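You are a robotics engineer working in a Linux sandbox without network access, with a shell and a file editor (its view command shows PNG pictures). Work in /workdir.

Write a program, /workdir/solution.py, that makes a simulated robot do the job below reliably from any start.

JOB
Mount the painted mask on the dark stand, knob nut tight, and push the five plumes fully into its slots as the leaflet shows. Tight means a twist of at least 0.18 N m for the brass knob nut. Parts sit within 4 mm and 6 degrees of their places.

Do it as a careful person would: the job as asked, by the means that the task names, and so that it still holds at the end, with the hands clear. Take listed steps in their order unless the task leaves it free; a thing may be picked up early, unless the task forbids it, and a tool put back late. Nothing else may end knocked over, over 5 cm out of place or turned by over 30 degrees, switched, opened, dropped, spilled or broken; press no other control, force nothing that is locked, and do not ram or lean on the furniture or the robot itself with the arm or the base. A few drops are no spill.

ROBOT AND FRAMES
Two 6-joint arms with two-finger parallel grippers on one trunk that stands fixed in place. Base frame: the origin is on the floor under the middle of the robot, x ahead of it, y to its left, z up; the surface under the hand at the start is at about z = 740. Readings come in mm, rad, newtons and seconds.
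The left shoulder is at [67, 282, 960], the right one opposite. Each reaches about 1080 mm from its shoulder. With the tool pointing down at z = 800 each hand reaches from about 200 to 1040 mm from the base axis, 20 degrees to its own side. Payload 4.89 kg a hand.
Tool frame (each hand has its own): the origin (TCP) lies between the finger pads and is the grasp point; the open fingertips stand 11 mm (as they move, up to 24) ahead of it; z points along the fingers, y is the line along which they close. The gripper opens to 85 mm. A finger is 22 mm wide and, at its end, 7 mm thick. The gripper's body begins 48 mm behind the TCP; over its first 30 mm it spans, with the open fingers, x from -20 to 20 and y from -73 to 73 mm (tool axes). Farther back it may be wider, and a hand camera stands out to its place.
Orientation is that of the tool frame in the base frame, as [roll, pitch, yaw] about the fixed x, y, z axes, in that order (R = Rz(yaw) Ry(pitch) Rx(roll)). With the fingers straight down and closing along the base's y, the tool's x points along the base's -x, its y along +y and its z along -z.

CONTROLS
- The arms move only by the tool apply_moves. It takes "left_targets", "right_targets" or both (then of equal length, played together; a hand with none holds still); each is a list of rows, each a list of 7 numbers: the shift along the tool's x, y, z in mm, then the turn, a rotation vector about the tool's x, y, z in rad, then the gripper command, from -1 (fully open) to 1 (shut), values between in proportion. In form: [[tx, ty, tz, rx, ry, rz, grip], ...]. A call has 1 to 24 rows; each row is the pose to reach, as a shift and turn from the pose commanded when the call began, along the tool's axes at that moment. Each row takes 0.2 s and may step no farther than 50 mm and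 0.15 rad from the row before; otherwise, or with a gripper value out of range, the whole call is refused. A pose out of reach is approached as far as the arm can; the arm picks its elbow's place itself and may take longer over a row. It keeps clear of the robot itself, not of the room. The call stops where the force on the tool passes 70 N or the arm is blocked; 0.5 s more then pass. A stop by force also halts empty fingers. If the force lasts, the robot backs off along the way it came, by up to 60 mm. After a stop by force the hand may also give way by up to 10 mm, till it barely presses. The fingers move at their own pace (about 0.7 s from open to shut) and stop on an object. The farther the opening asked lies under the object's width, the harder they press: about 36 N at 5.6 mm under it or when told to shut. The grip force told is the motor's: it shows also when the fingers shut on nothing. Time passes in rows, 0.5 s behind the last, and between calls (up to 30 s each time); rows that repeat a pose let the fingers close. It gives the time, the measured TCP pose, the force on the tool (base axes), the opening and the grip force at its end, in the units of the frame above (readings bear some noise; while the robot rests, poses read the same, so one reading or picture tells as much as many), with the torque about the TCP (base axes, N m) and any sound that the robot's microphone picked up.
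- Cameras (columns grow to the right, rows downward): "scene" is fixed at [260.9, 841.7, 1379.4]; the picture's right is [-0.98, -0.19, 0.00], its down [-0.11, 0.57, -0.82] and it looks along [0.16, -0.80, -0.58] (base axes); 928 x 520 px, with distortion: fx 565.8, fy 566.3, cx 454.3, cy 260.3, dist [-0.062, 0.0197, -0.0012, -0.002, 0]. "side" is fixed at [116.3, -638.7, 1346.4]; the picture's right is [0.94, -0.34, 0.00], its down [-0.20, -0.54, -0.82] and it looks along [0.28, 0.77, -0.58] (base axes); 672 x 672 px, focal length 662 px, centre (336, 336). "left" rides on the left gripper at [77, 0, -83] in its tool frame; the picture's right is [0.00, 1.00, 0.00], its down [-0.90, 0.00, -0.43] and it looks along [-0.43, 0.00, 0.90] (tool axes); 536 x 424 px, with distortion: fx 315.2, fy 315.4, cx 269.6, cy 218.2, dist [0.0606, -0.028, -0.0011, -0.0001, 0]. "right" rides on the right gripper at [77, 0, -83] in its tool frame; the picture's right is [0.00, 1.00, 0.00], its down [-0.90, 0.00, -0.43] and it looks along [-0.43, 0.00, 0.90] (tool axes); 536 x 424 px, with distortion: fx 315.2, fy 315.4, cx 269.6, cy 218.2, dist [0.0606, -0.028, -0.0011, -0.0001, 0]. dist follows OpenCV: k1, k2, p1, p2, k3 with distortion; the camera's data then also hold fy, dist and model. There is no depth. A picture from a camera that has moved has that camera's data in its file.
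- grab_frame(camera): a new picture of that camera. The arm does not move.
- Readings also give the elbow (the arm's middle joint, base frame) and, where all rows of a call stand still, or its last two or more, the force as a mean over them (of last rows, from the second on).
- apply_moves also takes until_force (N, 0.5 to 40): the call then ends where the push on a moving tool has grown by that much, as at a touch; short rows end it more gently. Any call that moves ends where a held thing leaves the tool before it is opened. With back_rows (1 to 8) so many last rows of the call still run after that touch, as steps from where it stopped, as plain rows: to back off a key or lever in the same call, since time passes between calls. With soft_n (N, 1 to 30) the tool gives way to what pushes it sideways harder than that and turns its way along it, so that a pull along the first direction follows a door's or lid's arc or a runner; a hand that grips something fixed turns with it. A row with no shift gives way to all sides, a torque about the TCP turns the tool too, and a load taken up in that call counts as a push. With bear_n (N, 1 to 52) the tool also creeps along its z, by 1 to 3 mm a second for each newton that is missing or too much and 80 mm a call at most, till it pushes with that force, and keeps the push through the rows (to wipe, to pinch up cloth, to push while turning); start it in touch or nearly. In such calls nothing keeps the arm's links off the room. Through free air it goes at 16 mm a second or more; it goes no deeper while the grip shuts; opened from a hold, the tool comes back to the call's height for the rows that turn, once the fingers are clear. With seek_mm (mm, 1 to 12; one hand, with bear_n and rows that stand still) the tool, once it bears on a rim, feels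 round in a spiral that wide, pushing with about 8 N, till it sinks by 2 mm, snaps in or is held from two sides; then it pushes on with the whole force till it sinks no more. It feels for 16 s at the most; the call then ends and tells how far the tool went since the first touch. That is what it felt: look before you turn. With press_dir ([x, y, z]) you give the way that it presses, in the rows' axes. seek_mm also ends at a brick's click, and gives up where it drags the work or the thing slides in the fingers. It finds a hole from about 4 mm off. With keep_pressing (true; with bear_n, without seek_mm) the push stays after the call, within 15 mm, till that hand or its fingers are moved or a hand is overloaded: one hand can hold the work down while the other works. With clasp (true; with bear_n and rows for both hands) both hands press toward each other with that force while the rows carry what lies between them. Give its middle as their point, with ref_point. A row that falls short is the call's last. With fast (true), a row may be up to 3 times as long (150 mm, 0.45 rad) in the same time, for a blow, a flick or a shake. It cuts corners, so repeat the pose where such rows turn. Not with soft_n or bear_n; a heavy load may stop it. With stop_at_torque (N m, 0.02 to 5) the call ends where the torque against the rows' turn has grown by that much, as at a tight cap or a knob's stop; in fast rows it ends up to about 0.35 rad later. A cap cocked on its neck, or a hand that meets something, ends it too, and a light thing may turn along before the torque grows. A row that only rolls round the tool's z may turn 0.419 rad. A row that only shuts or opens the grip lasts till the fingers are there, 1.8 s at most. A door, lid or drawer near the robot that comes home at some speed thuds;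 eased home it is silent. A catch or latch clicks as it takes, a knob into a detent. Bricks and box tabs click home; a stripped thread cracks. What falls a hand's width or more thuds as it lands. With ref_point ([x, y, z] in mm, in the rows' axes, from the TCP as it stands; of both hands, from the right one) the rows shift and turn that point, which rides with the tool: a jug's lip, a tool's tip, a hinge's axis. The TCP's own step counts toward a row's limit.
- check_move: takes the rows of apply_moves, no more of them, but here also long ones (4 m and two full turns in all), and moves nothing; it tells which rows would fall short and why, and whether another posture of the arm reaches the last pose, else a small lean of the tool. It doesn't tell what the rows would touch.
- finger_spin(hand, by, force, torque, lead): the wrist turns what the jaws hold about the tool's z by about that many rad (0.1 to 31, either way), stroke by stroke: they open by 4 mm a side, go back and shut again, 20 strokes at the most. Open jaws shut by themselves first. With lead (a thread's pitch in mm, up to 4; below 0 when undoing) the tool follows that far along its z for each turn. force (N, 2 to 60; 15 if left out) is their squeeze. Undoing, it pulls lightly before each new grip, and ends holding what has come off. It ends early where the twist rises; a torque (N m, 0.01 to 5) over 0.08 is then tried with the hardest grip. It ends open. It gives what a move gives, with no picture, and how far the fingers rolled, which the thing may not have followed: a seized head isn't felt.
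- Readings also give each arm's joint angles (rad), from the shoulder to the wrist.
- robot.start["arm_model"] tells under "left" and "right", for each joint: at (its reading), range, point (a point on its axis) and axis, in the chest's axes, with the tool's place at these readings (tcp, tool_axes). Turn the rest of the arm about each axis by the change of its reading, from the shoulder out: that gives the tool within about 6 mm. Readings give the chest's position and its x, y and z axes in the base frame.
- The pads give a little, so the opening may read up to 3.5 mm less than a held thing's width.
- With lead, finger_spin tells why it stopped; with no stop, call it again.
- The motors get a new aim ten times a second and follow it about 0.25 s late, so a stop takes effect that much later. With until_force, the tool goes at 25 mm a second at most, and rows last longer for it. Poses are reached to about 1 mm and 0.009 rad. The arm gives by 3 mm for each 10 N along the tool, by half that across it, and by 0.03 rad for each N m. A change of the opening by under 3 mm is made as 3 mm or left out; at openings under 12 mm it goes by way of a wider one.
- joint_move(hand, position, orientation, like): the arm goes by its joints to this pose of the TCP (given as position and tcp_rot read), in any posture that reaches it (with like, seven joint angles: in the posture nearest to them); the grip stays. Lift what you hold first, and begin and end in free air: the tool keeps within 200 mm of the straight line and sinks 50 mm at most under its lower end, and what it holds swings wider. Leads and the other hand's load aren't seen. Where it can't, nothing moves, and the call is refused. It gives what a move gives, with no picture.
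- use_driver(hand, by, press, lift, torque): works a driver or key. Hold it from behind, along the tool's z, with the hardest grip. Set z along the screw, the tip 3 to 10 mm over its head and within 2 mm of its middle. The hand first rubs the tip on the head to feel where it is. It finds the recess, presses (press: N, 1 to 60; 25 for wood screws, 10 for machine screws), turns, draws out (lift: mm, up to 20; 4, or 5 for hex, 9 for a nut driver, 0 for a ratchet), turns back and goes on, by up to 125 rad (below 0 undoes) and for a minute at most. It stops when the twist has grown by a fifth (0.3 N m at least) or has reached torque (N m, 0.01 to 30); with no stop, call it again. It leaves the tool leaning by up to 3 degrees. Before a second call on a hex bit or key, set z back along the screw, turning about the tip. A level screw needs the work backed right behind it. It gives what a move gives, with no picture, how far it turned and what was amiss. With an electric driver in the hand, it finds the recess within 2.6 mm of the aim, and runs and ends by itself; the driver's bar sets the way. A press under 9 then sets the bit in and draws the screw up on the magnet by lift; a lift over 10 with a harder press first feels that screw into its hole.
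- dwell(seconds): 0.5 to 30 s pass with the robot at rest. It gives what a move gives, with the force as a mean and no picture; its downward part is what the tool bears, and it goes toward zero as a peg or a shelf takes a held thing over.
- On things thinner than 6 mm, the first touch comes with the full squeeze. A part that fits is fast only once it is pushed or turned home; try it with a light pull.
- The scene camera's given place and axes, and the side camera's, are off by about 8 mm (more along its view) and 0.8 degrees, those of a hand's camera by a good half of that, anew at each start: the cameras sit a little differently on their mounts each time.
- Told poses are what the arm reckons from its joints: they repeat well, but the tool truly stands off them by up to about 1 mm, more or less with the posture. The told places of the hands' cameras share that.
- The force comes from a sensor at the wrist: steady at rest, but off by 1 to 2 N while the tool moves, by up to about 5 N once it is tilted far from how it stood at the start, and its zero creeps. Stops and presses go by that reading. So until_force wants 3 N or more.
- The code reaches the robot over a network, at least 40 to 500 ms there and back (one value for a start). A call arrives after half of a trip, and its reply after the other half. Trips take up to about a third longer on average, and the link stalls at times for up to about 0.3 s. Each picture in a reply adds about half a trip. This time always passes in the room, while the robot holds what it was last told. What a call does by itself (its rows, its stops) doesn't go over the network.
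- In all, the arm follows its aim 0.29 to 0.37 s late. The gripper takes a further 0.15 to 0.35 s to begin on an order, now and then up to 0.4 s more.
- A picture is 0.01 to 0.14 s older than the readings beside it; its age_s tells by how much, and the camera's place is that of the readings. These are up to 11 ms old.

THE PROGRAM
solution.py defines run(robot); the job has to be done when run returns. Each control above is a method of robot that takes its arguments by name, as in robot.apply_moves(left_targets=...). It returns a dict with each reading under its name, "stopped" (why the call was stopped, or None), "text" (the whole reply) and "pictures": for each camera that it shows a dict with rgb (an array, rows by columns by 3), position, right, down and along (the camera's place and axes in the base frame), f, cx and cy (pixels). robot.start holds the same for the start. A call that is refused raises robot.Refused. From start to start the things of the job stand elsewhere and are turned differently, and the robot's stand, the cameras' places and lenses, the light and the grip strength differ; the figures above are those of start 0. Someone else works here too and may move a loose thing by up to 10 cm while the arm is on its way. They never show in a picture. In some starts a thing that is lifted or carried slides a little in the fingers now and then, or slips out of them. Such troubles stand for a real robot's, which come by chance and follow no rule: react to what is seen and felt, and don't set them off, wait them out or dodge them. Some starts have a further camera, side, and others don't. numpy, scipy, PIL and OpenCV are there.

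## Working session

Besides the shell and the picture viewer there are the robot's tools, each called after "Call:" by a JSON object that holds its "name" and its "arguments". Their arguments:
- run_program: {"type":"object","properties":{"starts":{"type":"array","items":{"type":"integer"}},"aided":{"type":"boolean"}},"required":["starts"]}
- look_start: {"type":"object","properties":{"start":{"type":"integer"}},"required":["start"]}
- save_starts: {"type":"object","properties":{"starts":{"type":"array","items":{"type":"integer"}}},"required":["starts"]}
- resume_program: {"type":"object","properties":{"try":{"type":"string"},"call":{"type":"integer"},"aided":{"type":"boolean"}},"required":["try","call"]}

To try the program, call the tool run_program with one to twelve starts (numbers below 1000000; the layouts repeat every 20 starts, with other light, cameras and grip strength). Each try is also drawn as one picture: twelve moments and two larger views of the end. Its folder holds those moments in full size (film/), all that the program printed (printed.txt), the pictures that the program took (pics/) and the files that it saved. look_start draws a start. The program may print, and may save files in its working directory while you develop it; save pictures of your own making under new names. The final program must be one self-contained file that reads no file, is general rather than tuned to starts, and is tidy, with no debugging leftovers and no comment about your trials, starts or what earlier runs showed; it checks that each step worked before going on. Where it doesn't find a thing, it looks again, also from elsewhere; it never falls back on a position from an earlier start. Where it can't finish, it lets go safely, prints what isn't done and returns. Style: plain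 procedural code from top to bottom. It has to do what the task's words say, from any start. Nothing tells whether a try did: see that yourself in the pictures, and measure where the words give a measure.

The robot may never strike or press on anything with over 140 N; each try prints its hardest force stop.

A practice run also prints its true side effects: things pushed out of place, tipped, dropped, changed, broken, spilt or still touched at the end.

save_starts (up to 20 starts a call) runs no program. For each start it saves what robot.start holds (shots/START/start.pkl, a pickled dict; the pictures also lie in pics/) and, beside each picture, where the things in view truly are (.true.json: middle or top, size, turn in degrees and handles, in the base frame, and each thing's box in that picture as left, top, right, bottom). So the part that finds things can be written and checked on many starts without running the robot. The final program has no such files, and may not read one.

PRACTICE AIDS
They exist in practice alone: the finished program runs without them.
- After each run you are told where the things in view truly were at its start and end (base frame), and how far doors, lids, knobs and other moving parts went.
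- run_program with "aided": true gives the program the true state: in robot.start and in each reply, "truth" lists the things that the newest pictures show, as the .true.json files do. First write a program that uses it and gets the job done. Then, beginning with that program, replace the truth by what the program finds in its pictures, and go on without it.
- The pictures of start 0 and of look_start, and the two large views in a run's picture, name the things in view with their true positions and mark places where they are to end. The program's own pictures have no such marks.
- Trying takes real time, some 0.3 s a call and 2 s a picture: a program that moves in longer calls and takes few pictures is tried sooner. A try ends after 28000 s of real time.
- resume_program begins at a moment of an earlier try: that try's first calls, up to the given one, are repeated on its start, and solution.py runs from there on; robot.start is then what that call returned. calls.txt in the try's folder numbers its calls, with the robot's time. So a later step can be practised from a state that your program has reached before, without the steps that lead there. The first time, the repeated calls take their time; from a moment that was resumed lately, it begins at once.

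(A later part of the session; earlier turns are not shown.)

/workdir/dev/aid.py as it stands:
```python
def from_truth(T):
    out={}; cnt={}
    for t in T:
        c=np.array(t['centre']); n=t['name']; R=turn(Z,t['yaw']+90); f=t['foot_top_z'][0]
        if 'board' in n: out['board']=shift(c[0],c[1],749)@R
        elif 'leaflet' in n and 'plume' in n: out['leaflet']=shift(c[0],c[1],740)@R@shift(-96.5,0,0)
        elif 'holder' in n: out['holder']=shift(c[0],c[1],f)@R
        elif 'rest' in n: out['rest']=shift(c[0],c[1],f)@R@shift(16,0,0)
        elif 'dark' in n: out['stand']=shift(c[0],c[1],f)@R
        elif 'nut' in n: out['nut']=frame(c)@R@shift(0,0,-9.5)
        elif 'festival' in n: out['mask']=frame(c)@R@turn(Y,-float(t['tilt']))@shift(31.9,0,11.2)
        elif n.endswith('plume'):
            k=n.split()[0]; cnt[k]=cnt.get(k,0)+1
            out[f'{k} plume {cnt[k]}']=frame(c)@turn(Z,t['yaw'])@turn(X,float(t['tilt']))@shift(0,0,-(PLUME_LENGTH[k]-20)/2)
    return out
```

```bash
cd /workdir && cat parts/h_handling.py parts/i_steps.py
```

```text
# ---------------------------------------------------------------- ways to hold the things

HOVER = 50.0
STILL = turn(Z, np.zeros(8))


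def grips_at(point, closing, toward, width, leans, depths, cost=0.0, skews=(0,), rooms=(14, 7), final=False):
    """Tool poses that close on a point of a thing, its fingertips so deep past that point.

    A skewed grip turns the thing as the pads settle on it. Only a final grip can put it in its place.
    """
    lean, depth, skew, room, flip = grid(leans, depths, skews, rooms, [0, 180])
    square = pointing(point, toward, np.cross(closing, toward)) @ turn(Y, lean) @ turn(Z, flip)
    back = shift(0, 0, depth - fingertip(width))
    cost = cost + abs(lean) / 60 + (max(depths) - depth) / 4 + abs(skew) / 20 + (max(rooms) - room) / 12
    return {"pose": square @ turn(X, skew) @ back, "settled": square @ back, "width": width + 0 * room,
            "opening": width + room, "cost": cost, "final": final & (abs(lean) < 55)}


def plume_grips(colour):
    grips = [grips_at([0, 0, PLUME_LENGTH[colour] - 55], Y, -Z, 2.6, [0, 12, -12, 25, -25], [0], rooms=[24], final=True)]
    skews = (0, 15, -15, 30, -30)
    for side in (1, -1):
        grips += [grips_at([0, 0, 6], X, side * Y, 14.2, [0, 20, -20], [4.2, 2, 0], 0, skews),
                  grips_at([0, 0, 6], Y, side * X, 11.8, [0, 20, -20], [5, 2, -1], 0.5, skews),
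                  grips_at([0, 0, -13], X, side * Y, 7.1, [0], [4], 3)]
    return grips


def mask_grips():
    grips = [grips_at([0, 0, 10], Y, -Z, HUB_WIDTH, np.arange(-15, 200, 15), [7, 2], rooms=[22, 10], final=True)]
    for toward, z in ((-Z, 7), (Z, 0)):
        grips.append(grips_at([-30, 0, z], Y, toward, 22, [0, 20, -20, 40, -40], [8], 2))
    for y in (-80, -65, -50, -35, 35, 50, 65, 80):
        normal = shell_point(y, 0, 1) - shell_point(y, 0)
        for toward, z in ((-Z, shell_top(y)), (Z, shell_bottom(y))):
            grips.append(grips_at(shell_point(y, z), normal, toward, 2.6, [0, 25, -25, 50, -50], [20], 3, rooms=[20]))
    return grips


def all_of(grips):
    return {key: np.concatenate([some[key] for some in grips]) for key in grips[0]}


ROUND = turn(Z, np.arange(0, 360, 30))[:, :3, 1]
GRIPS = {
    "mask": all_of(mask_grips()),
    "nut": all_of([grips_at([0, 0, 9], way, -Z, NUT_WIDTH, np.arange(-157.5, 181, 22.5), [5.5, 1], rooms=[18, 8], final=True)
                   for way in ROUND[:6]]),
    **{colour: all_of(plume_grips(colour)) for colour in PLUME_LENGTH},
}


def reach_costs(hand, tools, openings, cost, **scene):
    """Adds what it takes to get to tool poses from behind; infinite where there is no way in."""
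    cost = np.where(tilt(tools) > 80, cost + awkwardness(hand, tools), np.inf)
    cost += state["random"].random(len(cost)) * state["setbacks"]
    scene.setdefault("partner", out_of_the_way(OTHER[hand]))
    for back, margin in ((0, 1.2), (16, 1.2), (HOVER, 6)):
        joints, spare = solve_joints(hand, tools @ shift(0, 0, -back))
        cost[spare < 0.1] = np.inf
        for opening in np.unique(openings[np.isfinite(cost)]):
            some = np.flatnonzero(np.isfinite(cost) & (openings == opening))
            cost[some[clearance(hand, joints[some], opening, **scene) < margin]] = np.inf
    return cost + 0.1 * abs(joints[:, 5]) + ramp(spare, 0.4, 0.1)


def taking_costs(hand, name, **scene):
    grips = GRIPS[kind_of(name)]
    return reach_costs(hand, things[name] @ grips["pose"], grips["opening"], grips["cost"], **scene)


def placing_costs(name, goals):
    """For each hand and grip: what it takes to get from there to one of the goals, by hand-overs if need be."""
    grips, direct = GRIPS[kind_of(name)], {}
    for hand in HANDS:
        direct[hand] = np.min([reach_costs(hand, goal @ grips["settled"], grips["opening"],
                                           np.where(grips["final"], grips["cost"], np.inf),
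                                           ignore=[name], partner=[]) for goal in goals], 0)
    best = {hand: direct[hand].min() for hand in HANDS}
    return {hand: np.minimum(direct[hand], min(best[OTHER[hand]] + 5, best[hand] + 10)) for hand in HANDS}, direct


# ---------------------------------------------------------------- taking and passing on

def rise_by(hand, height, force=12.0):
    return slide(hand, shift(0, 0, height) @ state["aim"][hand], force)


def back_off(hand, distance=HOVER):
    play(hand, straight(state["aim"][hand], state["aim"][hand] @ shift(0, 0, -distance), 9, 5))
    state["aim"][hand] = tool_pose(hand)


def let_go(hand, opening):
    state["held"][hand] = None
    set_opening(hand, opening)


def measure_load(name, views):
    """Measures how a held thing has slid and turned between the pads."""
    hand = holder_of(name)
    closing = abs(state["in hand"][hand][1, :3])
    spread = np.r_[3.5 - 2 * closing, 0.02 + 0.08 * closing] * ([1, 1, 1, 1, 1, 0.05] if name == "nut" else 1)
    pads = tool_pose(hand) @ shift(0, 0, 15)
    turned = pads @ turn(Y, np.arange(-4, 5) * 11) @ inverse(pads) @ things[name]
    if refine(name, views, spread, reach=14) < GOOD_FIT[kind_of(name)]:
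        refine(name, views, 1.5 * spread, [things[name], *turned], 20)
    expect(name, views)


def take(hand, name, grip, earlier):
    """Closes a hand on a thing, after a last look at it from just before the grip."""
    way, giver = {key: values[grip] for key, values in GRIPS[kind_of(name)].items()}, holder_of(name)
    goal = things[name] @ way["pose"]
    set_opening(hand, min(way["opening"], state["opening"][hand]))
    for _ in range(3):
        travel(hand, goal @ shift(0, 0, -HOVER))
        if giver:
            measure_load(name, [look(one) for one in HANDS])
        else:
            view = look(hand)
            refine(name, earlier + [view], [1.2, 1.2, 1.2, 0.015, 0.015, 0.015], reach=8)
            expect(name, [view])
        planned, goal = goal, things[name] @ way["pose"]
        if length(spot(goal - planned)) < 6 and angle_between(goal, planned) < 5:
            break
    set_opening(hand, way["opening"])
    if slide(hand, goal, 6) and length(spot(tool_pose(hand) - goal)) > 2:
        back_off(hand)
        raise Trouble(f"the fingers met something on their way to the {name}")
    set_opening(hand, 0)
    if opening_now(hand) < 0.5 or abs(opening_now(hand) + 1 - way["width"]) > 4:
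        set_opening(hand, way["opening"])
        back_off(hand)
        raise Trouble(f"the fingers did not close on the {name} as planned")
    if giver:
        let_go(giver, opening_now(giver) + 18)
    state["held"][hand], state["in hand"][hand], state["grip"][hand] = name, inverse(way["settled"]), grip
    if giver:
        back_off(giver)


def pick_up(name, onward):
    """Lifts a loose thing with the hand and grip that suit its way onward."""
    for _ in range(4):
        views = inspect(name)
        costs = {hand: taking_costs(hand, name) + onward[hand] for hand in HANDS}
        hand = min(HANDS, key=lambda hand: costs[hand].min())
        if np.isfinite(costs[hand].min()):
            take(hand, name, costs[hand].argmin(), views if hand == views[0]["hand"] else [])
            if rise_by(hand, 45):
                raise Trouble(f"the {name} is caught on something")
            return
        make_room(name)
    raise Trouble(f"the fingers find no room round the {name}")


def meeting_place(giver, name, grip):
    """A pose in the air over the board where the other hand can take a held thing with that grip, or None."""
    taker, grips, random = OTHER[giver], GRIPS[kind_of(name)], state["random"]
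    spots = apply(things["board"], random.uniform([-60, -330, 110], [110, 60, 330], (4000, 3)))
    places = frame(spots, Rotation.random(4000, random).as_matrix())
    giving, taking = places @ inverse(state["in hand"][giver]), places @ grips["pose"][grip]
    hovering = taking @ shift(0, 0, -HOVER)
    cost = spots[:, 2] / 150 + 2 * ramp(length((spots - spot(things["stand"]))[:, :2]), 190, 90)
    for hand, tools in ((giver, giving), (taker, taking), (taker, hovering)):
        joints, spare = solve_joints(hand, tools)
        cost += np.where(spare > 0.25, awkwardness(hand, tools) + 0.15 * joint_effort(hand, joints), np.inf) / (1 + (hand == taker))
    for k in np.argsort(cost)[:min(60, np.isfinite(cost).sum())]:
        if (room_at(giver, giving[k], partner=[]) > 20
                and room_at(giver, giving[k] @ shift(0, 0, -HOVER), opening=50, ignore=[name], partner=[taking[k]]) > 15
                and room_at(taker, hovering[k], opening=grips["opening"][grip], ignore=[name], partner=[giving[k]]) > 15
                and room_at(taker, taking[k], opening=grips["opening"][grip], ignore=[name], partner=[giving[k]]) > 2):
            return giving[k]
    return None


def hand_over(name, onward):
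    """Passes a held thing to the other hand."""
    giver = holder_of(name)
    taker, grips, opening = OTHER[giver], GRIPS[kind_of(name)], opening_now(giver)
    giving_hand = [one for wide in (opening, opening + 20) for one in finger_boxes(wide) + body_boxes(wide)]
    costs = grips["cost"] + onward[taker] + state["random"].random(len(grips["cost"])) * state["setbacks"]
    for grip in np.argsort(costs)[:200]:
        tool = state["in hand"][giver] @ grips["pose"][grip]
        balls = balls_in(finger_boxes(grips["opening"][grip]) + finger_boxes(grips["width"][grip]))
        place = None
        if tilt(tool) > 65 and gap(tool[None], balls, giving_hand)[0] > 2:
            place = meeting_place(giver, name, grip)
        if place is not None:
            travel(giver, place)
            take(taker, name, grip, [])
            return
    raise Trouble(f"the {name} cannot be passed to the other hand")


def set_down(hand):
    """Lays what a hand holds on a free spot of the board."""
    name, random = state["held"][hand], state["random"]
    balls = BALLS[kind_of(name)]
    turns = turn(Z, random.uniform(0, 360, 600)) @ turn(Y, random.uniform(115, 180, 600)) @ turn(Z, random.uniform(0, 360, 600))
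    load = apply(turns @ state["in hand"][hand], balls[:, :3])
    lowest = (load[..., 2] - balls[:, 3]).min(1)
    spots = apply(things["board"], random.uniform([-50, -300, 30], [90, 300, 30], (600, 3)))
    tools = frame(spots - rows_of(*load.mean(1).T[:2], lowest)) @ turns
    best = easiest(hand, tools, awkwardness(hand, tools) + (load[..., 2].mean(1) - lowest) / 10, 20,
                   partner=out_of_the_way(OTHER[hand]))
    if best is None:
        raise Trouble(f"there is no place to lay the {name} down")
    travel(hand, tools[best])
    rise_by(hand, -50, 4)
    let_go(hand, opening_now(hand) + 16)
    state["last seen"][name] = spot(things.pop(name))
    back_off(hand, 70)


def fetch(name, goals):
    """Gets a thing into a hand in such a way that it can be put at one of the goals. Gives the hand."""
    onward, direct = placing_costs(name, goals)
    if not holder_of(name):
        pick_up(name, onward)
    for _ in range(4):
        hand = holder_of(name)
        if np.isfinite(direct[hand][state["grip"][hand]]):
            return hand
        hand_over(name, onward)
    raise Trouble(f"no grip suits the place of the {name}")


# ---------------------------------------------------------------- pressing with shut fingers

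def fingertip_poses(points, leans):
    """Tool poses that put the shut fingertips just over one of the points, and the index of that point."""
    index, lean, bearing, roll = grid(range(len(points)), leans, range(0, 360, 30), range(0, 360, 90))
    tips = frame(points[index.astype(int)] + Z * (2 + 11 * np.sin(np.radians(lean)))[:, None])
    tools = tips @ turn(Z, bearing) @ turn(Y, 180 - lean) @ turn(Z, roll) @ shift(0, 0, -fingertip(0))
    return tools, index.astype(int)


def touch_down(hand, tool, name):
    """Brings the shut fingertips down on a thing."""
    set_opening(hand, 0)
    travel(hand, tool @ shift(0, 0, -HOVER))
    expect(name, [look(hand)], 3)
    if slide(hand, shift(0, 0, 3) @ tool, 5) or not rise_by(hand, -16, 4):
        back_off(hand)
        raise Trouble(f"the fingertips did not meet the {name} where they should")


def bear_down(hand, shifts, force, **options):
    """Presses straight down through the shifts. The arm gives twice as much along the tool as across it."""
    state["pressing"] = hand
    down = unit(-state["aim"][hand][2, :3] * [1, 1, 2])
    play(hand, shifts @ state["aim"][hand], bear_n=force, press_dir=down.tolist(), **options)


def stop_pressing():
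    hand, state["pressing"] = state["pressing"], None
    if hand:
        clear = shift(0, 0, 8) @ state["aim"][hand] @ shift(0, 0, -4)
        play(hand, straight(state["aim"][hand], clear, 4, 5))
        back_off(hand)


def can_be_taken(name, ignore=()):
    return any(np.isfinite(taking_costs(hand, name, ignore=ignore).min()) for hand in HANDS)


def drag_shifts(name):
    """Level shifts that bring a lying thing to where it has more room, the best first."""
    pose, balls = shift(0, 0, 2) @ things[name], BALLS[kind_of(name)]
    others = [other for other in things if other not in (name, "board")]
    steps = np.concatenate([far * ROUND for far in (25, 45, 70)])
    on_the_way = [gap(frame(share * steps) @ pose, balls, thing_boxes(FIXTURES)) for share in (0, 0.2, 0.5, 1)]
    x = spot(inverse(things["board"]) @ frame(steps) @ pose @ frame(balls[:, :3].mean(0)))[:, 0]
    cost = length(steps) / 8 - gap(frame(steps) @ pose, balls, thing_boxes(others), 20.0) + 40 * ramp(abs(x), 110, 160)
    free = np.min(on_the_way, 0) > np.minimum(on_the_way[0], 0) - 1
    return steps[free][np.argsort((cost + 4 * state["setbacks"] * state["random"].random(len(cost)))[free])]


def top_points(name):
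    """Points on top of a lying thing where a fingertip can press on it."""
    skin = apply(things[name], LOOK[kind_of(name)]["skin"])
    points = apply(things[name], rows_of(0, 0, [7, 35, 55, 72] if name in PLUMES else [10]))
    points[:, 2] = np.where(cdist(points[:, :2], skin[:, :2]) < 10, skin[:, 2], 0).max(1)
    return points


def make_room(name):
    """Drags a thing that the fingers cannot get round, or the plume that is in their way, to a freer place."""
    near = [other for other in PLUMES if other in things and other not in (name, *state["joined"])
            and gap(things[name][None], BALLS[kind_of(name)], thing_boxes([other]))[0] < 25]
    for dragged in [other for other in near if can_be_taken(name, [other])] + [name]:
        if dragged != name:
            inspect(dragged)
        start, (tools, index) = things[dragged], fingertip_poses(top_points(dragged), [0, 20, 40])
        costs = {hand: reach_costs(hand, tools, 0 * index, index / 4, ignore=[dragged]) for hand in HANDS}
        hand = min(HANDS, key=lambda hand: costs[hand].min())
        tools = tools[np.argsort(costs[hand])[:min(40, np.isfinite(costs[hand]).sum())]]
        for step in drag_shifts(dragged)[:12] if len(tools) else []:
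            things[dragged] = frame(step) @ start
            ends = reach_costs(hand, frame(step) @ tools, np.zeros(len(tools)), 0, ignore=[dragged])
            helps = np.isfinite(ends.min()) and can_be_taken(name)
            things[dragged] = start
            if helps:
                touch_down(hand, tools[np.isfinite(ends).argmax()], dragged)
                bear_down(hand, frame(np.clip(np.arange(-3, 17) / 15, 0, 1)[:, None] * step), 5)
                stop_pressing()
                state["last seen"][dragged] = spot(things.pop(dragged)) + step
                find(dragged)
                return
    raise Trouble(f"the fingers find no room round the {name}")


def steady(hand, partner):
    """Holds the stand down by its foot, out of the way of the partner's poses."""
    points = apply(things["stand"], 47 * ROUND + 17 * Z)
    tools, index = fingertip_poses(points, [25, 40, 55])
    inward = (tools[:, :3, 2] * unit(spot(things["stand"]) - points[index]))[:, :2].sum(1)
    cost = np.where(inward > 0.75 * length(tools[:, :2, 2]), -2 * inward, np.inf)
    cost = reach_costs(hand, tools, 0 * index, cost, partner=partner)
    for best in np.argsort(cost)[:min(40, np.isfinite(cost).sum())]:
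        if room_at(hand, tools[best], opening=0, ignore=["stand", "board"], partner=partner) > 10:
            touch_down(hand, tools[best], "stand")
            bear_down(hand, STILL, 20, keep_pressing=True)
            return
    raise Trouble("no hand can hold the stand down")


# ---------------------------------------------------------------- putting a held thing in its place

def offset(name, goal):
    """Where a thing is, as seen from its goal."""
    return spot(inverse(goal) @ things[name])


def carry_to(name, pose, force):
    """Moves a held thing straight to a pose. Tells whether it met that much force."""
    hand = holder_of(name)
    return slide(hand, pose @ inverse(state["in hand"][hand]), force)


def side_views(hand, target, subjects):
    first = look_at(hand, target, 150, 62, [], subjects)
    return [first, look_at(hand, target, 150, 62, [first], subjects)]


def line_up(name, base, homes, height):
    """Brings a thing so high over one of its homes on the base, as the other hand's camera sees both."""
    hand = fetch(name, things[base] @ homes)
    tools = things[base] @ homes @ inverse(state["in hand"][hand])
    costs = reach_costs(hand, tools, np.full(len(tools), opening_now(hand)), 0, ignore=[name])
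    if not np.isfinite(costs.min()):
        raise Trouble(f"the {hand} hand cannot bring the {name} to its place")
    home = homes[costs.argmin()]
    over = things[base] @ home @ shift(0, 0, height)
    travel(hand, over @ shift(0, 0, height + 15) @ inverse(state["in hand"][hand]))
    view = look(hand)
    expect(base, [view], 5)
    if presence(name, [view], 5) < 0.75:
        measure_load(name, side_views(OTHER[hand], spot(things[name]), [name]))
    if carry_to(name, over, 6):
        rise_by(hand, 40)
        raise Trouble(f"the {name} met something over its place")
    views = side_views(OTHER[hand], spot(over @ shift(0, 0, -12)), [name, base])
    measure(base, views)
    expect(base, views)
    measure_load(name, views)
    state["aim"][hand] = tool_pose(hand)
    carry_to(name, things[base] @ home @ shift(0, 0, height - 4), 6)
    return hand, things[base] @ home


def press(name, goal, force, turns, **options):
    """Pushes a held thing along its goal's axis with a force, while it goes through small turns."""
    hand = holder_of(name)
    aim = state["aim"][hand] = tool_pose(hand)
    pivot = frame(spot(things[name]), goal[:3, :3])
    along = rotate(inverse(aim), -goal[:3, 2])
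    play(hand, pivot @ turns @ inverse(pivot) @ aim, bear_n=force, press_dir=along.tolist(), **options)


def pull_out(name, goal, height, why):
    carry_to(name, frame(height * goal[:3, 2]) @ things[name], 40)
    raise Trouble(f"the {name} {why}")


def join(name, place):
    state["joined"][name] = place
    locate("mask", things["mask"])


# ---------------------------------------------------------------- the steps of the leaflet

NUT_SEAT = shift(0, 0, HUB_HEIGHT)
TIGHT = 0.3
WIGGLE = turn(Z, 6 * np.sin(np.linspace(0, 2 * np.pi, 20)))


def mask_seat(like):
    """Of the four ways that the mask fits the square peg, the one nearest to a pose."""
    seats = things["stand"] @ shift(0, 0, STAND_SEAT) @ turn(Z, np.arange(4) * 90)
    return seats[angle_between(seats, like).argmin()]


def mask_is_seated():
    seat = mask_seat(things["mask"])
    return length(offset("mask", seat)) < 3.5 and angle_between(things["mask"], seat) < 8


def mount_mask():
    if not holder_of("mask"):
        inspect("stand")
    hand, seat = line_up("mask", "stand", inverse(things["stand"]) @ mask_seat(things["board"])[None], 44)
    carry_to("mask", seat @ shift(0, 0, -5), 10)
    if offset("mask", seat)[2] > 1.8:
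        press("mask", seat, 12, WIGGLE)
    if offset("mask", seat)[2] > 1.8:
        pull_out("mask", seat, 60, "does not go down the peg")
    let_go(hand, 48)
    back_off(hand)
    inspect("mask", hand)
    if not mask_is_seated():
        raise Trouble("the mask does not sit on the stand")
    join("stand", inverse(things["mask"]) @ things["stand"])


def spin_nut(hand, seat):
    """Turns the nut down its thread till it is tight. Tells whether it got so."""
    height = offset("nut", seat)[2]
    state["held"][hand] = None
    for _ in range(7):
        note(state["robot"].finger_spin(hand=hand, by=30, force=15, torque=TIGHT, lead=1))
        state["opening"][hand], state["aim"][hand] = opening_now(hand), tool_pose(hand)
        why = state["reply"]["stopped"] or ""
        twist = re.search(r"about ([\d.]+) N m", why)
        if "rose to the torque" in why or twist and float(twist[1]) > 0.8 * TIGHT:
            return True
        height = max(height - state["reply"]["fingers rolled"] / (2 * np.pi), 0)
        centred = spot(seat @ shift(0, 0, height + 3.5 + fingertip(NUT_WIDTH)))
        slide(hand, frame(centred, state["aim"][hand][:3, :3]))
    return False


def screw_nut_on():
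    seat = things["mask"] @ NUT_SEAT
    find("nut")
    if holder_of("nut") or length(offset("nut", seat)) > 14:
        hand, seat = line_up("nut", "mask", NUT_SEAT @ turn(Z, np.arange(0, 360, 30)), 24)
        carry_to("nut", seat, 4)
        if offset("nut", seat)[2] > 9.5:
            press("nut", seat, 8, STILL, seek_mm=3)
        if offset("nut", seat)[2] > 9.5:
            pull_out("nut", seat, 30, "does not go onto the stud")
    steady(OTHER[hand], tool_pose(hand) @ turn(Z, np.arange(0, 360, 60)))
    tight = spin_nut(hand, seat)
    back_off(hand)
    stop_pressing()
    join("nut", NUT_SEAT)


def push_plume_in(angle, colour):
    loose = [name for name in PLUMES if kind_of(name) == colour and name not in state["joined"]]
    find(*loose)
    name = min(loose, key=lambda name: (not holder_of(name), -angle * things[name][1, 3]))
    hand, home = line_up(name, "mask", slot_frame(angle) @ turn(Z, np.array([0, 180])), TANG + 12)
    steady(OTHER[hand], [tool_pose(hand), home @ inverse(state["in hand"][hand])])
    carry_to(name, home @ shift(0, 0, -2), 8)
    press(name, home, 20, STILL)
    if offset(name, home)[2] > 1.5:
        pull_out(name, home, 40, "does not go into its slot")
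    let_go(hand, 26)
    back_off(hand, 75)
    stop_pressing()
    join(name, slot_frame(angle))


def carry_out(step, *details):
    """Tries a step again and again, with a fresh look after each trouble. Tells whether it got done."""
    for state["setbacks"] in range(6):
        try:
            if state["setbacks"]:
                stop_pressing()
                for hand in HANDS:
                    park(hand)
            find()
            step(*details)
            return True
        except Trouble as trouble:
            print(f"Trouble: {trouble}.")
    return False


def run(robot):
    wake_up(robot)
    for step in [(mount_mask,), (screw_nut_on,)] + [(push_plume_in, *slot) for slot in SLOTS]:
        if not carry_out(*step):
            return
    for hand in HANDS:
        park(hand)
```

```bash
cd /workdir && cat dev/hook.py dev/dv.py dev/show.py dev/ed.py dev/build.py; ls runs | tail -20; ls dev
```

```text
# ======== practice logging (not part of the final program)
import builtins as _b, pickle as _pk, time as _t, traceback as _tb, copy as _cp, os as _os
_LOG=[]; _SNAP={}
def log(*a):
    a=[np.round(x,2).tolist() if isinstance(x,(np.ndarray,float,np.floating)) else x for x in a]
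    with open('out.txt','a') as f: _b.print('%4.0f c%d'%(state.get('reply',{}).get('time',0),_Spy.calls),*a,file=f)
def print(*a): log('!!!',*a); _b.print('c%d'%_Spy.calls,*a)
def pz(T): return '(%.1f %.1f %.1f h%.1f t%.1f)'%(*spot(T),heading(T),tilt(T)) if T is not None else None
def dz(A,B): return '[%.1f %.1f %.1f r %.1f %.1f %.1f]'%tuple(as_six(inverse(A)@B)*[1,1,1,57.3,57.3,57.3])
def _snap(): return _cp.deepcopy(({k:v for k,v in state.items() if k not in('robot','reply')},things))
class _Spy:
    calls=0; name=''; truth=None
    def __init__(s,r): s.r=r; s.start=r.start; s.Refused=r.Refused
    def __getattr__(s,n):
        def f(**k):
            r=getattr(s.r,n)(**k); _Spy.calls+=1
            if n=='grab_frame':
                c=k['camera']; p=dict(r['pictures'][c]); p['rgb']=cv2.imencode('.png',np.asarray(p['rgb']))[1]
                p.update(cam=c,name=_Spy.name,truth=r.get('truth'),call=_Spy.calls,snap=_snap(),read={a:b for a,b in state['reply'].items() if a not in('pictures','text','arm_model','truth')}); _LOG.append(p); _Spy.truth=r.get('truth')
            elif n!='check_move':
                ex=[l[:150] for l in r['text'].split('\n') if not l.startswith(('left_','right_','chest','time','left joints','right joints','stopped','stops so'))]
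                h=k.get('hand') or ('left' if 'left_targets' in k else 'right')
                if r['stopped'] or ex or 'bear_n' in k: log('     *',n[:6],h,*['%s=%s'%(a,b) for a,b in k.items() if 'targets' not in a and a not in('press_dir','hand')],r[h+'_position'],'F',r[h+'_wrist_force'],'w',r[h+'_width'],(r['stopped'] or '').replace('the force on the tool changed by as much as was asked','touch').split('; the commanded')[0],ex or '')
            return r
        return f
def _wrap(name,pre=None,post=None):
    g=globals(); f=g[name]
    def w(*a,**k):
        c=pre(*a,**k) if pre else None
        r=f(*a,**k)
        if post: post(r,c,*a,**k)
        return r
    g[name]=w
def _co(step,*d): _SNAP[_Spy.calls]=_snap(); log('=====',getattr(step,'__name__',step),d)
_wrap('carry_out',_co)
_wrap('look',None,lambda r,c,h:r.update(idx=len(_LOG)-1))
_ix=lambda vs:','.join(v['hand'][0]+str(v['idx']) for v in vs)
_wrap('measure',lambda n,v:things[n],lambda r,c,n,v:log('  measure',n,_ix(v),pz(things[n]),dz(c,things[n]),'f%.2f p%.2f'%(r,min(presence(n,[w]) for w in v))))
_wrap('refine',None,lambda r,c,*a,**k:setattr(_Spy,'fit',r))
_wrap('measure_load',lambda n,v:things[n],lambda r,c,n,v:log('  load',n,_ix(v),dz(c,things[n]),'f%.2f p%.2f'%(_Spy.fit,presence(n,v))))
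_wrap('take',lambda h,n,g,v:things[n],lambda r,c,h,n,g,v:log(' took',h,n,'grip',g,'cost %.1f'%GRIPS[kind_of(n)]['cost'][g],'w',opening_now(h),reading(h,'gripper_force'),'F',reading(h,'wrist_force'),'tool',pz(tool_pose(h)),dz(c,tool_pose(h)@state['in hand'][h]),'f%.2f'%_Spy.fit))
_wrap('search',None,lambda r,c,n,v,near=None:near is None and log('  search',n,pz(r[0]),'q%.2f'%(r[1]/(r[2]+1e-9)),'a%.0f'%r[2]))
_wrap('fit_mount',None,lambda r,c,v:log('  mount',_ix(v),dz(CAMERA_MOUNT,r[0]),r[1]))
_wrap('lose',lambda n,w:log('  lose',n,w,pz(things.get(n)),'pic',len(_LOG)-1))
_wrap('offset',None,lambda r,c,n,g:log('  offset',n,dz(g,things[n])))
_wrap('touch_down',None,lambda r,c,h,t,n:log(' touched',h,n,pz(tool_pose(h)),'dz %.1f'%(tool_pose(h)-t)[2,3]))
_run=run
def run(robot):
    t0=_t.time()
    try: _run(_Spy(robot))
    except Exception:
        log(_tb.format_exc()); _b.print('CRASH',_tb.format_exc()[-300:])
    finally:
        log('END real %.0f cpu %.0f pictures %d'%(_t.time()-t0,_t.process_time(),len(_LOG))); _pk.dump(_LOG,open('log.pkl','wb')); _pk.dump(_SNAP,open('snap.pkl','wb'))
import sys,glob,pickle,time; sys.path.insert(0,'/workdir/dev')
for _f in sorted(glob.glob('/workdir/parts/*.py'))+['/workdir/dev/aid.py']: exec(compile(open(_f).read(),_f,'exec'))
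from mont import mont
np.set_printoptions(precision=2,suppress=True,linewidth=200)
def log(*a): print(*a)
def pz(T): return '(%.1f %.1f %.1f h%.1f t%.1f)'%(*spot(T),heading(T),tilt(T)) if T is not None else None
class _R: start=pickle.load(open('/workdir/shots/0/start.pkl','rb'))
wake_up(_R)
def load(s):
    L=pickle.load(open((f'/workdir/data/{s}' if isinstance(s,int) else s if '/' in s else glob.glob('/workdir/runs/'+s.replace('_','_start'))[0])+'/log.pkl','rb'))
    for p in L:
        if p['rgb'].ndim<3: p['rgb']=cv2.imdecode(p['rgb'],1)
    return L
def restore(p):
    import copy
    s,t=copy.deepcopy(p['snap']); state.update(s); state['reply']=p['read']; things.clear(); things.update(t)
def W(p):
    restore(p)
    class R:
        def grab_frame(camera): return {'pictures':{camera:p}}
    state['robot']=R; return look(p['cam'])
def told(p): return pointing(p['position'],p['along'],p['right'])
def sift_mount(s,L,h):
    C=pickle.load(open('/workdir/dev/cal_all.pkl','rb')); M=[]
    for p in L:
        if p['cam']==h: state['reply']=p['read']; M.append(as_six(inverse(tool_pose(h)@CAMERA_MOUNT)@told(p)))
    return CAMERA_MOUNT@nudge(np.mean(M,0))@nudge(C[s,h])
def V(p,own=False):
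    note(p['read'])
    if 'tool' in p: state['tool'].update(p['tool'])
    if own: state['camera']=p['camera']
    return view_of(p['cam'],p)
def draw(v,items,sc=3,box=None,gamma=0.8):
    im=cv2.resize((255*np.clip(v['image'][:,:,::-1]/255.,0,1)**gamma).astype(np.uint8),None,fx=sc,fy=sc,interpolation=cv2.INTER_CUBIC)
    for look,T,col in items:
        if isinstance(look,str): look=LOOK[kind_of(look)]
        k=drawn_edges(v,look,T,np.zeros((0,3,3)))[0]
        for u in project(v,apply(T,look['edges'][k]))[0]: cv2.circle(im,tuple(np.round(((u+.5)*sc-.5)*8).astype(int)),8,col,-1,cv2.LINE_AA,3)
    if box is not None:
        c,r=box; u=(project(v,np.array([c],float))[0][0]+.5)*sc; im=cv2.getRectSubPix(im,(int(2*r[0]*sc),int(2*r[1]*sc)),tuple(u))
    return im
def residuals(v,look,T,covers=np.zeros((0,3,3)),w=1.5):
    off=np.arange(-6,6.1,.5,dtype=np.float32); f,sl,wt,ch=edge_profiles(v,look,T,covers,off)
    if not len(ch): return np.zeros(0),np.zeros(0),sl,ch
    f[:,:3]=f[:,-3:]=0; k=np.clip((f*np.exp(-off**2/2/w**2)).argmax(1),2,len(off)-3); r=np.arange(len(k))[:,None]; kk=k[:,None]+np.arange(-2,3)
    return (f[r,kk]*off[kk]).sum(1)/(f[r,kk].sum(1)+1e-9),f[r[:,0],k],sl,ch
def use_cal(s):
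    C=pickle.load(open('/workdir/dev/cal_pad.pkl','rb'))
    for h in HANDS: state['camera'][h].update(C[s,h])
NAMES=['board','leaflet','stand','holder','mask','rest','purple plume 1','pink plume 1','pink plume 2','yellow plume 1','yellow plume 2','nut']
def terr(n,P,truth):
    k=kind_of(n); T=from_truth(truth); best=(999,999)
    for m,Q in T.items():
        if kind_of(m)!=k: continue
        if k in PLUME_LENGTH:
            c=shift(0,0,(PLUME_LENGTH[k]-20)/2); a=(np.degrees(np.arctan2(P[1,2],P[0,2])-np.arctan2(Q[1,2],Q[0,2]))+90)%180-90
            best=min(best,(length(spot(P@c-Q@c)),np.hypot(a,tilt(P)-tilt(Q))))
        elif k=='nut': c=shift(0,0,9.5); best=(length(spot(P@c-Q@c)),tilt(P))
        else:
            m={'stand':90,'holder':180}.get(k,360); best=(length(spot(P-Q)),np.hypot((heading(P)-heading(Q)+m/2)%m-m/2,tilt(P)-tilt(Q)))
    return best
# show.py RUN "idx" names cols scale [box r]  : overlays things as known at the NEXT picture (green) and at this one (red)
from dv import *
L=load(sys.argv[1]); idx=eval(sys.argv[2]); keys=sys.argv[3].split(','); sc=float(sys.argv[5]); ims=[]
for i in idx:
    v=W(L[i]); ns=[n for n in things if any(k in n for k in keys if k)]
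    box=None
    if len(sys.argv)>6 and ns: r=float(sys.argv[6]); box=(apply(things[ns[0]],LOOK[kind_of(ns[0])]['skin']).mean(0),(r,r))
    ims.append(draw(v,[(n,things[n],(0,0,255)) for n in ns],sc,box))
mont(ims,'dev/v.png',int(sys.argv[4]),1,[f"{i} {L[i]['cam']} c{L[i]['call']}" for i in idx])
def sub(f,a,b):
    import glob
    f=glob.glob('/workdir/parts/'+f+'*')[0] if len(f)==1 else f
    s=open(f).read(); assert s.count(a)==1,(f,s.count(a),a); open(f,'w').write(s.replace(a,b))
def redef(f,name,new):
    import glob,re
    f=glob.glob('/workdir/parts/'+f+'*')[0]; s=open(f).read()
    m=re.search(r'^def '+name+r'\(.*?(?=\n\n\n|\Z)',s,re.S|re.M); assert m,name
    open(f,'w').write(s[:m.start()]+new.strip('\n')+s[m.end():] if new.strip() else s[:m.start()]+s[m.end()+3:])
import sys,glob
# usage: build.py [extra dev files...]; no extras -> the final program
src=''.join(open(f).read() for f in sorted(glob.glob('/workdir/parts/*.py')))
for f in sys.argv[1:]: src+='\n'+open('/workdir/dev/'+f+'.py').read()
open('/workdir/solution.py','w').write(src.rstrip('\n')+'\n'); compile(src,'solution.py','exec')
007_start2
008_start10
008_start11
008_start3
008_start4
008_start5
008_start6
008_start7
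008_start8
008_start9
009_start12
009_start13
009_start14
009_start15
009_start16
009_start17
009_start18
009_start19
010_start39
011_start12
aid.py
base0.py
build.py
cal0.py
cal_all.pkl
cal_pad.pkl
cal_s0.pkl
coarse_0.pkl
coarse_1.pkl
coarse_10.pkl
coarse_11.pkl
coarse_12.pkl
coarse_13.pkl
coarse_14.pkl
coarse_15.pkl
coarse_16.pkl
coarse_17.pkl
coarse_18.pkl
coarse_2.pkl
coarse_3.pkl
coarse_4.pkl
coarse_5.pkl
coarse_6.pkl
coarse_7.pkl
coarse_8.pkl
coarse_9.pkl
collect.py
colours.pkl
crop.py
dv.py
ed.py
exp1.py
fine_0.pkl
fine_1.pkl
fine_10.pkl
fine_11.pkl
fine_12.pkl
fine_13.pkl
fine_14.pkl
fine_15.pkl
fine_16.pkl
fine_17.pkl
fine_18.pkl
fine_2.pkl
fine_3.pkl
fine_4.pkl
fine_5.pkl
fine_6.pkl
fine_7.pkl
fine_8.pkl
fine_9.pkl
hook.py
ls_truth.py
m0.png
m12.png
m16.png
m4.png
m8.png
mont.py
shape.py
show.py
t1.py
t10.py
t11.py
t12.py
t13.py
t14.py
t15.py
t16.py
t17.py
t18.py
t19.py
t2.py
t20.py
t21.py
t22.py
t23.py
t24.py
t25.py
t3.py
t4.py
t5.py
t6.py
t7.py
t8.py
t9.py
v.png
v1.png
```

```bash
cd /workdir && cat runs/011_start12/out.txt | cut -c1-220; ls runs/011_start12 | head; cat dev/t25.py
```

```text
   0 c0 ===== mount_mask ()
  10 c9   mount l1,l2,l3 [-2.6 0.8 -10.8 r -0.0 -0.1 -0.4] 0.47
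  18 c17   mount r5,r6,r7 [-3.1 -0.4 -1.6 r -0.1 0.1 0.0] 0.45
  18 c17   search board (499.0 167.4 749.0 h0.1 t0.0) q0.53 a286400
  46 c35   search board (498.9 157.3 749.0 h0.4 t0.0) q0.60 a944234
  46 c35   search leaflet (738.8 100.1 740.0 h-4.6 t0.0) q0.35 a468968
  46 c35   search stand (533.9 168.1 749.0 h41.0 t0.0) q0.83 a121462
  46 c35   search holder (490.7 -86.8 749.0 h-179.7 t0.0) q0.77 a144828
  46 c35   search mask (527.5 403.2 826.6 h0.0 t2.7) q0.36 a35903
  46 c35   search rest (526.3 403.1 749.0 h1.8 t0.0) q0.31 a67341
  46 c35   search purple plume (392.7 84.7 755.0 h-148.2 t91.0) q0.86 a16494
  46 c35   search pink plume 1 (468.5 84.9 757.2 h-136.4 t94.1) q0.89 a14827
  46 c35   search pink plume 2 (468.5 -295.3 746.6 h3.0 t92.1) q0.74 a11668
  46 c35   search yellow plume 1 (395.9 39.9 757.8 h162.8 t96.1) q0.95 a14527
  46 c35   search yellow plume 2 (429.2 248.9 758.5 h-24.1 t94.4) q0.94 a14195
  46 c35   search nut (342.0 350.1 755.4 h-142.7 t62.7) q0.89 a3514
  70 c42   measure stand l16,l17,l18 (533.9 167.8 749.5 h90.5 t0.1) [-0.2 -0.1 0.5 r -0.0 0.1 49.5] f0.43 p0.98
  85 c52   measure mask l19,l20,l21 (527.3 402.8 830.1 h0.6 t1.3) [-0.1 -0.5 3.5 r 1.9 0.2 0.5] f0.37 p0.72
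 102 c61  took left mask grip 8 cost 0.0 w 26.0 19.9 F [0.2, 0.3, 0.1] tool (526.7 403.3 857.0 h-179.5 t178.5) [0.1 0.3 -0.1 r -0.1 -0.1 -0.1] f0.37
 104 c63   load mask l23 [-0.1 0.1 0.3 r 0.4 0.5 0.1] f0.35 p0.80
 116 c69   measure stand r24,r25,r26 (533.5 168.1 748.7 h90.2 t0.1) [0.3 0.4 -0.8 r 0.1 -0.0 -0.3] f0.47 p0.98
 128 c75   load mask l27 [-0.0 0.0 0.1 r 0.1 -0.0 -0.0] f0.36 p0.79
 145 c83   measure stand r28,r29 (533.6 168.1 748.3 h88.8 t0.2) [-0.1 -0.2 -0.4 r -0.1 0.1 -1.4] f0.53 p0.96
 145 c83   load mask r28,r29 [-0.2 0.3 -1.2 r -0.3 -0.3 -0.2] f0.35 p0.90
 147 c85      * apply_ left until_force=10 [534.0, 168.2, 888.6] F [0.0, -0.3, 0.9] w 26.0 stopped in row 3 (left hand): touch 
 150 c85   offset mask [0.1 -0.1 0.6 r -0.1 0.1 0.2]
 150 c85   offset mask [0.1 -0.1 0.6 r -0.1 0.1 0.2]
 166 c96   measure mask l30,l31,l32 (534.1 168.2 862.5 h0.3 t2.4) [0.3 -0.1 1.6 r 0.8 -2.4 1.3] f0.42 p0.80
 166 c96   offset mask [0.4 -0.2 2.2 r 0.6 -2.3 1.5]
 166 c96 ===== screw_nut_on ()
 192 c101   measure nut l33,l34 (350.4 353.3 749.4 h0.0 t1.4) [-9.4 1.2 5.2 r 82.9 9.7 132.9] f0.43 p1.00
 204 c107  took left nut grip 56 cost 0.0 w 28.0 20.8 F [0.0, 0.5, -0.4] tool (350.5 353.1 777.2 h179.9 t178.5) [-0.0 0.5 0.5 r 0.2 -0.1 -0.1] f0.43
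 207 c109   load nut l36 [-0.3 -0.1 -1.0 r -0.6 4.6 0.0] f0.47 p1.00
 217 c115   measure mask r37,r38,r39 (533.7 168.3 861.6 h0.5 t2.3) [-0.4 0.1 -0.8 r -0.1 0.1 0.1] f0.38 p0.75
 227 c119   load nut l40 [0.8 -0.0 -0.5 r -0.0 -5.3 -0.0] f0.51 p1.00
 249 c128   measure mask r41,r42 (534.0 168.3 861.5 h0.5 t2.3) [0.3 -0.1 -0.2 r -0.0 -0.0 0.0] f0.38 p0.89
 249 c128   load nut r41,r42 [-1.1 -0.1 -0.2 r 0.3 2.1 -0.0] f0.36 p0.99
 251 c130      * apply_ left until_force=4 [532.5, 168.1, 915.8] F [-0.1, 0.6, -0.5] w 28.0 stopped in row 2 (left hand): touch 
 253 c130   offset nut [0.5 0.3 5.3 r -0.2 0.1 0.3]
 253 c130   offset nut [0.5 0.3 5.3 r -0.2 0.1 0.3]
 269 c137      * apply_ right until_force=4 [563.5, 112.7, 788.6] F [0.9, -0.4, 0.9] w 0.0 stopped in row 1 (right hand): touch 
 270 c137  touched right stand (563.5 112.7 788.6 h-149.8 t139.9) dz -3.5
 270 c138      * apply_ right bear_n=22 keep_pressing=True [563.6, 112.5, 788.3] F [-7.5, -6.3, 22.4] w 0.0  
 272 c139      * finger left by=30 force=15 torque=0.3 lead=1 [532.7, 168.8, 917.2] F [0.2, 0.7, -1.0] w 42.4  ['fingers rolled: 18.151', 'strokes: 7']
 339 c140      * finger left by=30 force=15 torque=0.3 lead=1 [532.5, 169.6, 916.0] F [0.3, 0.9, -0.5] w 42.4  ['fingers rolled: 15.708', 'strokes: 6']
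 404 c141      * finger left by=30 force=15 torque=0.3 lead=1 [533.8, 168.7, 915.7] F [0.4, 0.3, -0.5] w 42.4 it turns too hard, or the strokes slip, at about 0.27 N m ['fingers rolled: 6.912', 'strokes: 7']
 469 c142      * finger left by=30 force=15 torque=0.3 lead=1 [533.3, 169.8, 915.8] F [0.2, 1.2, -0.9] w 42.4 it turns too hard, or the strokes slip, at about 0.29 N m ['fingers rolled: 2.356', 'strokes: 4']
 499 c143      * finger left by=30 force=15 torque=0.3 lead=1 [533.8, 169.6, 915.9] F [0.5, 1.1, -0.8] w 42.4 the twist at the wrist rose to the torque asked for ['fingers rolled: 3.176', 'strokes: 4']
 537 c147 ===== push_plume_in (0, 'purple')
 543 c151 !!! Trouble: the right arm fell short of its aim.
 562 c161   measure purple plume l45,l46 (394.4 86.4 755.8 h-147.6 t93.0) [-2.1 1.3 0.5 r 2.1 0.0 -15.8] f0.56 p0.98
 581 c170  took right purple plume grip 375 cost 0.0 w 12.8 20.6 F [0.5, -0.3, 0.3] tool (389.3 92.0 775.3 h122.1 t177.4) [1.1 -0.4 0.6 r -0.5 -0.2 -0.0] f0.60
 584 c172   load purple plume r48 [0.2 2.3 2.1 r 9.4 -0.4 0.3] f0.42 p0.98
 592 c176   load purple plume r49 [-0.2 0.8 0.9 r 5.1 0.2 0.9] f0.40 p0.98
 608 c183   lose purple plume is not where it was (588.0 -112.6 875.8 h177.2 t57.2) pic 50
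 608 c183 !!! Trouble: the purple plume is not where it was.
 634 c195   search purple plume (649.4 -144.6 770.4 h-148.2 t104.7) q0.66 a7688
 638 c198   lose purple plume is not where it was (649.4 -144.6 770.4 h-148.2 t104.7) pic 54
 638 c198 !!! Trouble: the purple plume is not where it was.
 653 c205   lose stand is not where it was (533.5 167.8 747.3 h88.9 t0.3) pic 56
 653 c205 !!! Trouble: the stand is not where it was.
 665 c212   search stand (537.1 166.7 749.0 h136.1 t0.0) q0.29 a46787
 665 c212   search mask (536.1 168.6 859.7 h1.4 t1.3) q0.30 a29897
 678 c218   search purple plume (704.7 -148.7 800.4 h-119.7 t107.3) q0.68 a8708
 689 c225   measure purple plume r63,r64 (683.4 -173.1 803.6 h-175.8 t110.3) [31.6 -1.8 7.4 r -7.1 -54.1 12.8] f0.24 p0.92
 689 c226      * apply_ right [654.8, -151.5, 864.4] F [0.3, 0.3, 0.6] w 28.0  ['heard: thud']
 700 c229   lose purple plume is not where it was (682.4 -172.7 804.7 h-176.5 t110.9) pic 65
 700 c229 !!! Trouble: the purple plume is not where it was.
 724 c240   search purple plume (683.9 -154.4 750.2 h32.3 t89.8) q0.90 a7374
 734 c247   measure purple plume r69,r70 (682.7 -152.9 749.7 h32.5 t90.0) [-0.1 0.5 1.9 r -0.2 -0.2 -12.4] f0.50 p1.00
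 754 c256  took right purple plume grip 111 cost 1.4 w 12.8 20.6 F [0.9, 0.0, -0.2] tool (684.0 -154.3 773.0 h-57.5 t160.6) [0.2 -0.3 0.2 r -0.6 -0.1 0.1] f0.49
 757 c258   load purple plume r72 [0.1 0.5 1.0 r 0.4 0.0 -0.1] f0.45 p0.99
 763 c262   load purple plume r73 [-0.2 2.8 2.9 r 0.8 -0.0 -0.2] f0.45 p1.00
 782 c272  took left purple plume grip 2 cost 0.2 w 2.0 15.0 F [1.1, 0.5, -2.6] tool (573.8 -60.6 918.7 h172.7 t129.5) [-0.4 -3.9 -0.7 r -0.5 -0.0 -0.3] f0.46
 782 c274   load purple plume l75,r76 [0.1 -0.1 -2.8 r -0.0 0.3 0.3] f0.49 p1.00
 803 c285   measure mask r77,r78,r79 (535.7 169.5 860.8 h0.3 t0.3) [-0.4 0.9 1.1 r 0.1 -1.0 -1.0] f0.34 p0.61
 810 c289   load purple plume l80 [1.1 0.1 -0.5 r 0.0 -0.2 -0.1] f0.52 p1.00
 827 c297   measure mask r81,r82 (535.5 169.7 861.0 h0.3 t0.2) [-0.2 0.2 0.1 r -0.1 -0.1 -0.0] f0.36 p0.88
 827 c297   load purple plume r81,r82 [-0.1 0.1 0.1 r 0.0 -0.2 -0.4] f0.47 p1.00
 837 c304      * apply_ right until_force=4 [567.4, 120.2, 792.9] F [1.9, 0.0, 1.0] w 0.0 stopped in row 1 (right hand): touch 
 838 c304  touched right stand (567.4 120.2 792.9 h-29.8 t140.0) dz 1.9
 838 c305      * apply_ right bear_n=22 keep_pressing=True [567.5, 120.1, 792.5] F [-4.3, -3.3, 21.9] w 0.0  
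 843 c307      * apply_ left bear_n=20 [488.9, 173.7, 983.8] F [-1.2, 1.6, 18.6] w 2.0  
 846 c307   offset purple plume [-0.2 -0.3 -1.3 r -0.3 0.0 0.2]
 856 c311 ===== push_plume_in (22, 'pink')
 858 c312 !!! Trouble: the left arm fell short of its aim.
 863 c314 !!! Trouble: the right arm fell short of its aim.
 883 c324   measure pink plume 1 l84,l85 (470.2 86.6 755.9 h-135.9 t92.9) [-2.6 -1.0 0.1 r -1.3 -0.0 -9.4] f0.60 p0.99
 883 c324 !!! Trouble: no room.
 906 c335   measure pink plume 1 l86,l87 (470.2 86.8 755.9 h-135.9 t92.9) [-0.1 0.1 0.1 r -0.0 0.0 -0.0] f0.58 p0.99
 906 c335 !!! Trouble: no room.
 929 c346   measure pink plume 1 l88,l89 (470.0 86.3 755.7 h43.6 t92.9) [0.5 -0.2 -0.2 r 0.5 0.0 -176.3] f0.58 p0.99
 929 c346 !!! Trouble: no room.
 957 c358   measure pink plume 1 l90,l91 (470.2 86.7 756.1 h44.1 t92.9) [0.4 -0.4 0.1 r -0.1 -0.3 -3.5] f0.58 p1.00
 957 c358 !!! Trouble: no room.
 957 c358 END real 1032 cpu 100 pictures 92
calls.txt
film
film.png
log.pkl
out.txt
pics
printed.txt
snap.pkl
solution.py
from dv import *
L=load('011_12'); n='purple plume'; ims=[]
x,z=np.meshgrid(np.arange(-20,20,.125),np.arange(125,-24,-.125))
def rect(v,P,y):
    im=np.clip(sample(v['image'],project(v,apply(P,rows_of(x,y,z)))[0])[:,:,::-1]*1.1,0,255).astype(np.uint8).copy()
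    zz,h=vane_outline('purple')
    for s in (1,-1):
        for q in np.arange(18,120,1.5): cv2.circle(im,(int((20+s*np.interp(q,zz,h))*8),int((125-q)*8)),1,(0,0,255),-1)
    im[40::80,::6]=0; im[::6,::40]=0
    return cv2.rotate(im,cv2.ROTATE_90_CLOCKWISE)
W(L[48]); 
vs=[W(L[i]) for i in (45,46,47)]; refine(n,vs[2:],[1,.1,1,.001,.01,.001],reach=5); P=things[n]; print(pz(P)); ims.append(rect(vs[2],P,1))
v=W(L[48]); ims.append(rect(v,things[n],1)); print(pz(things[n]))
vs=[W(L[i]) for i in (75,76)]; refine(n,vs,[1,1,2,.01,.01,.01],reach=8); ims.append(rect(vs[1],things[n],-1))
mont(ims,'dev/v.png',1,1)
```

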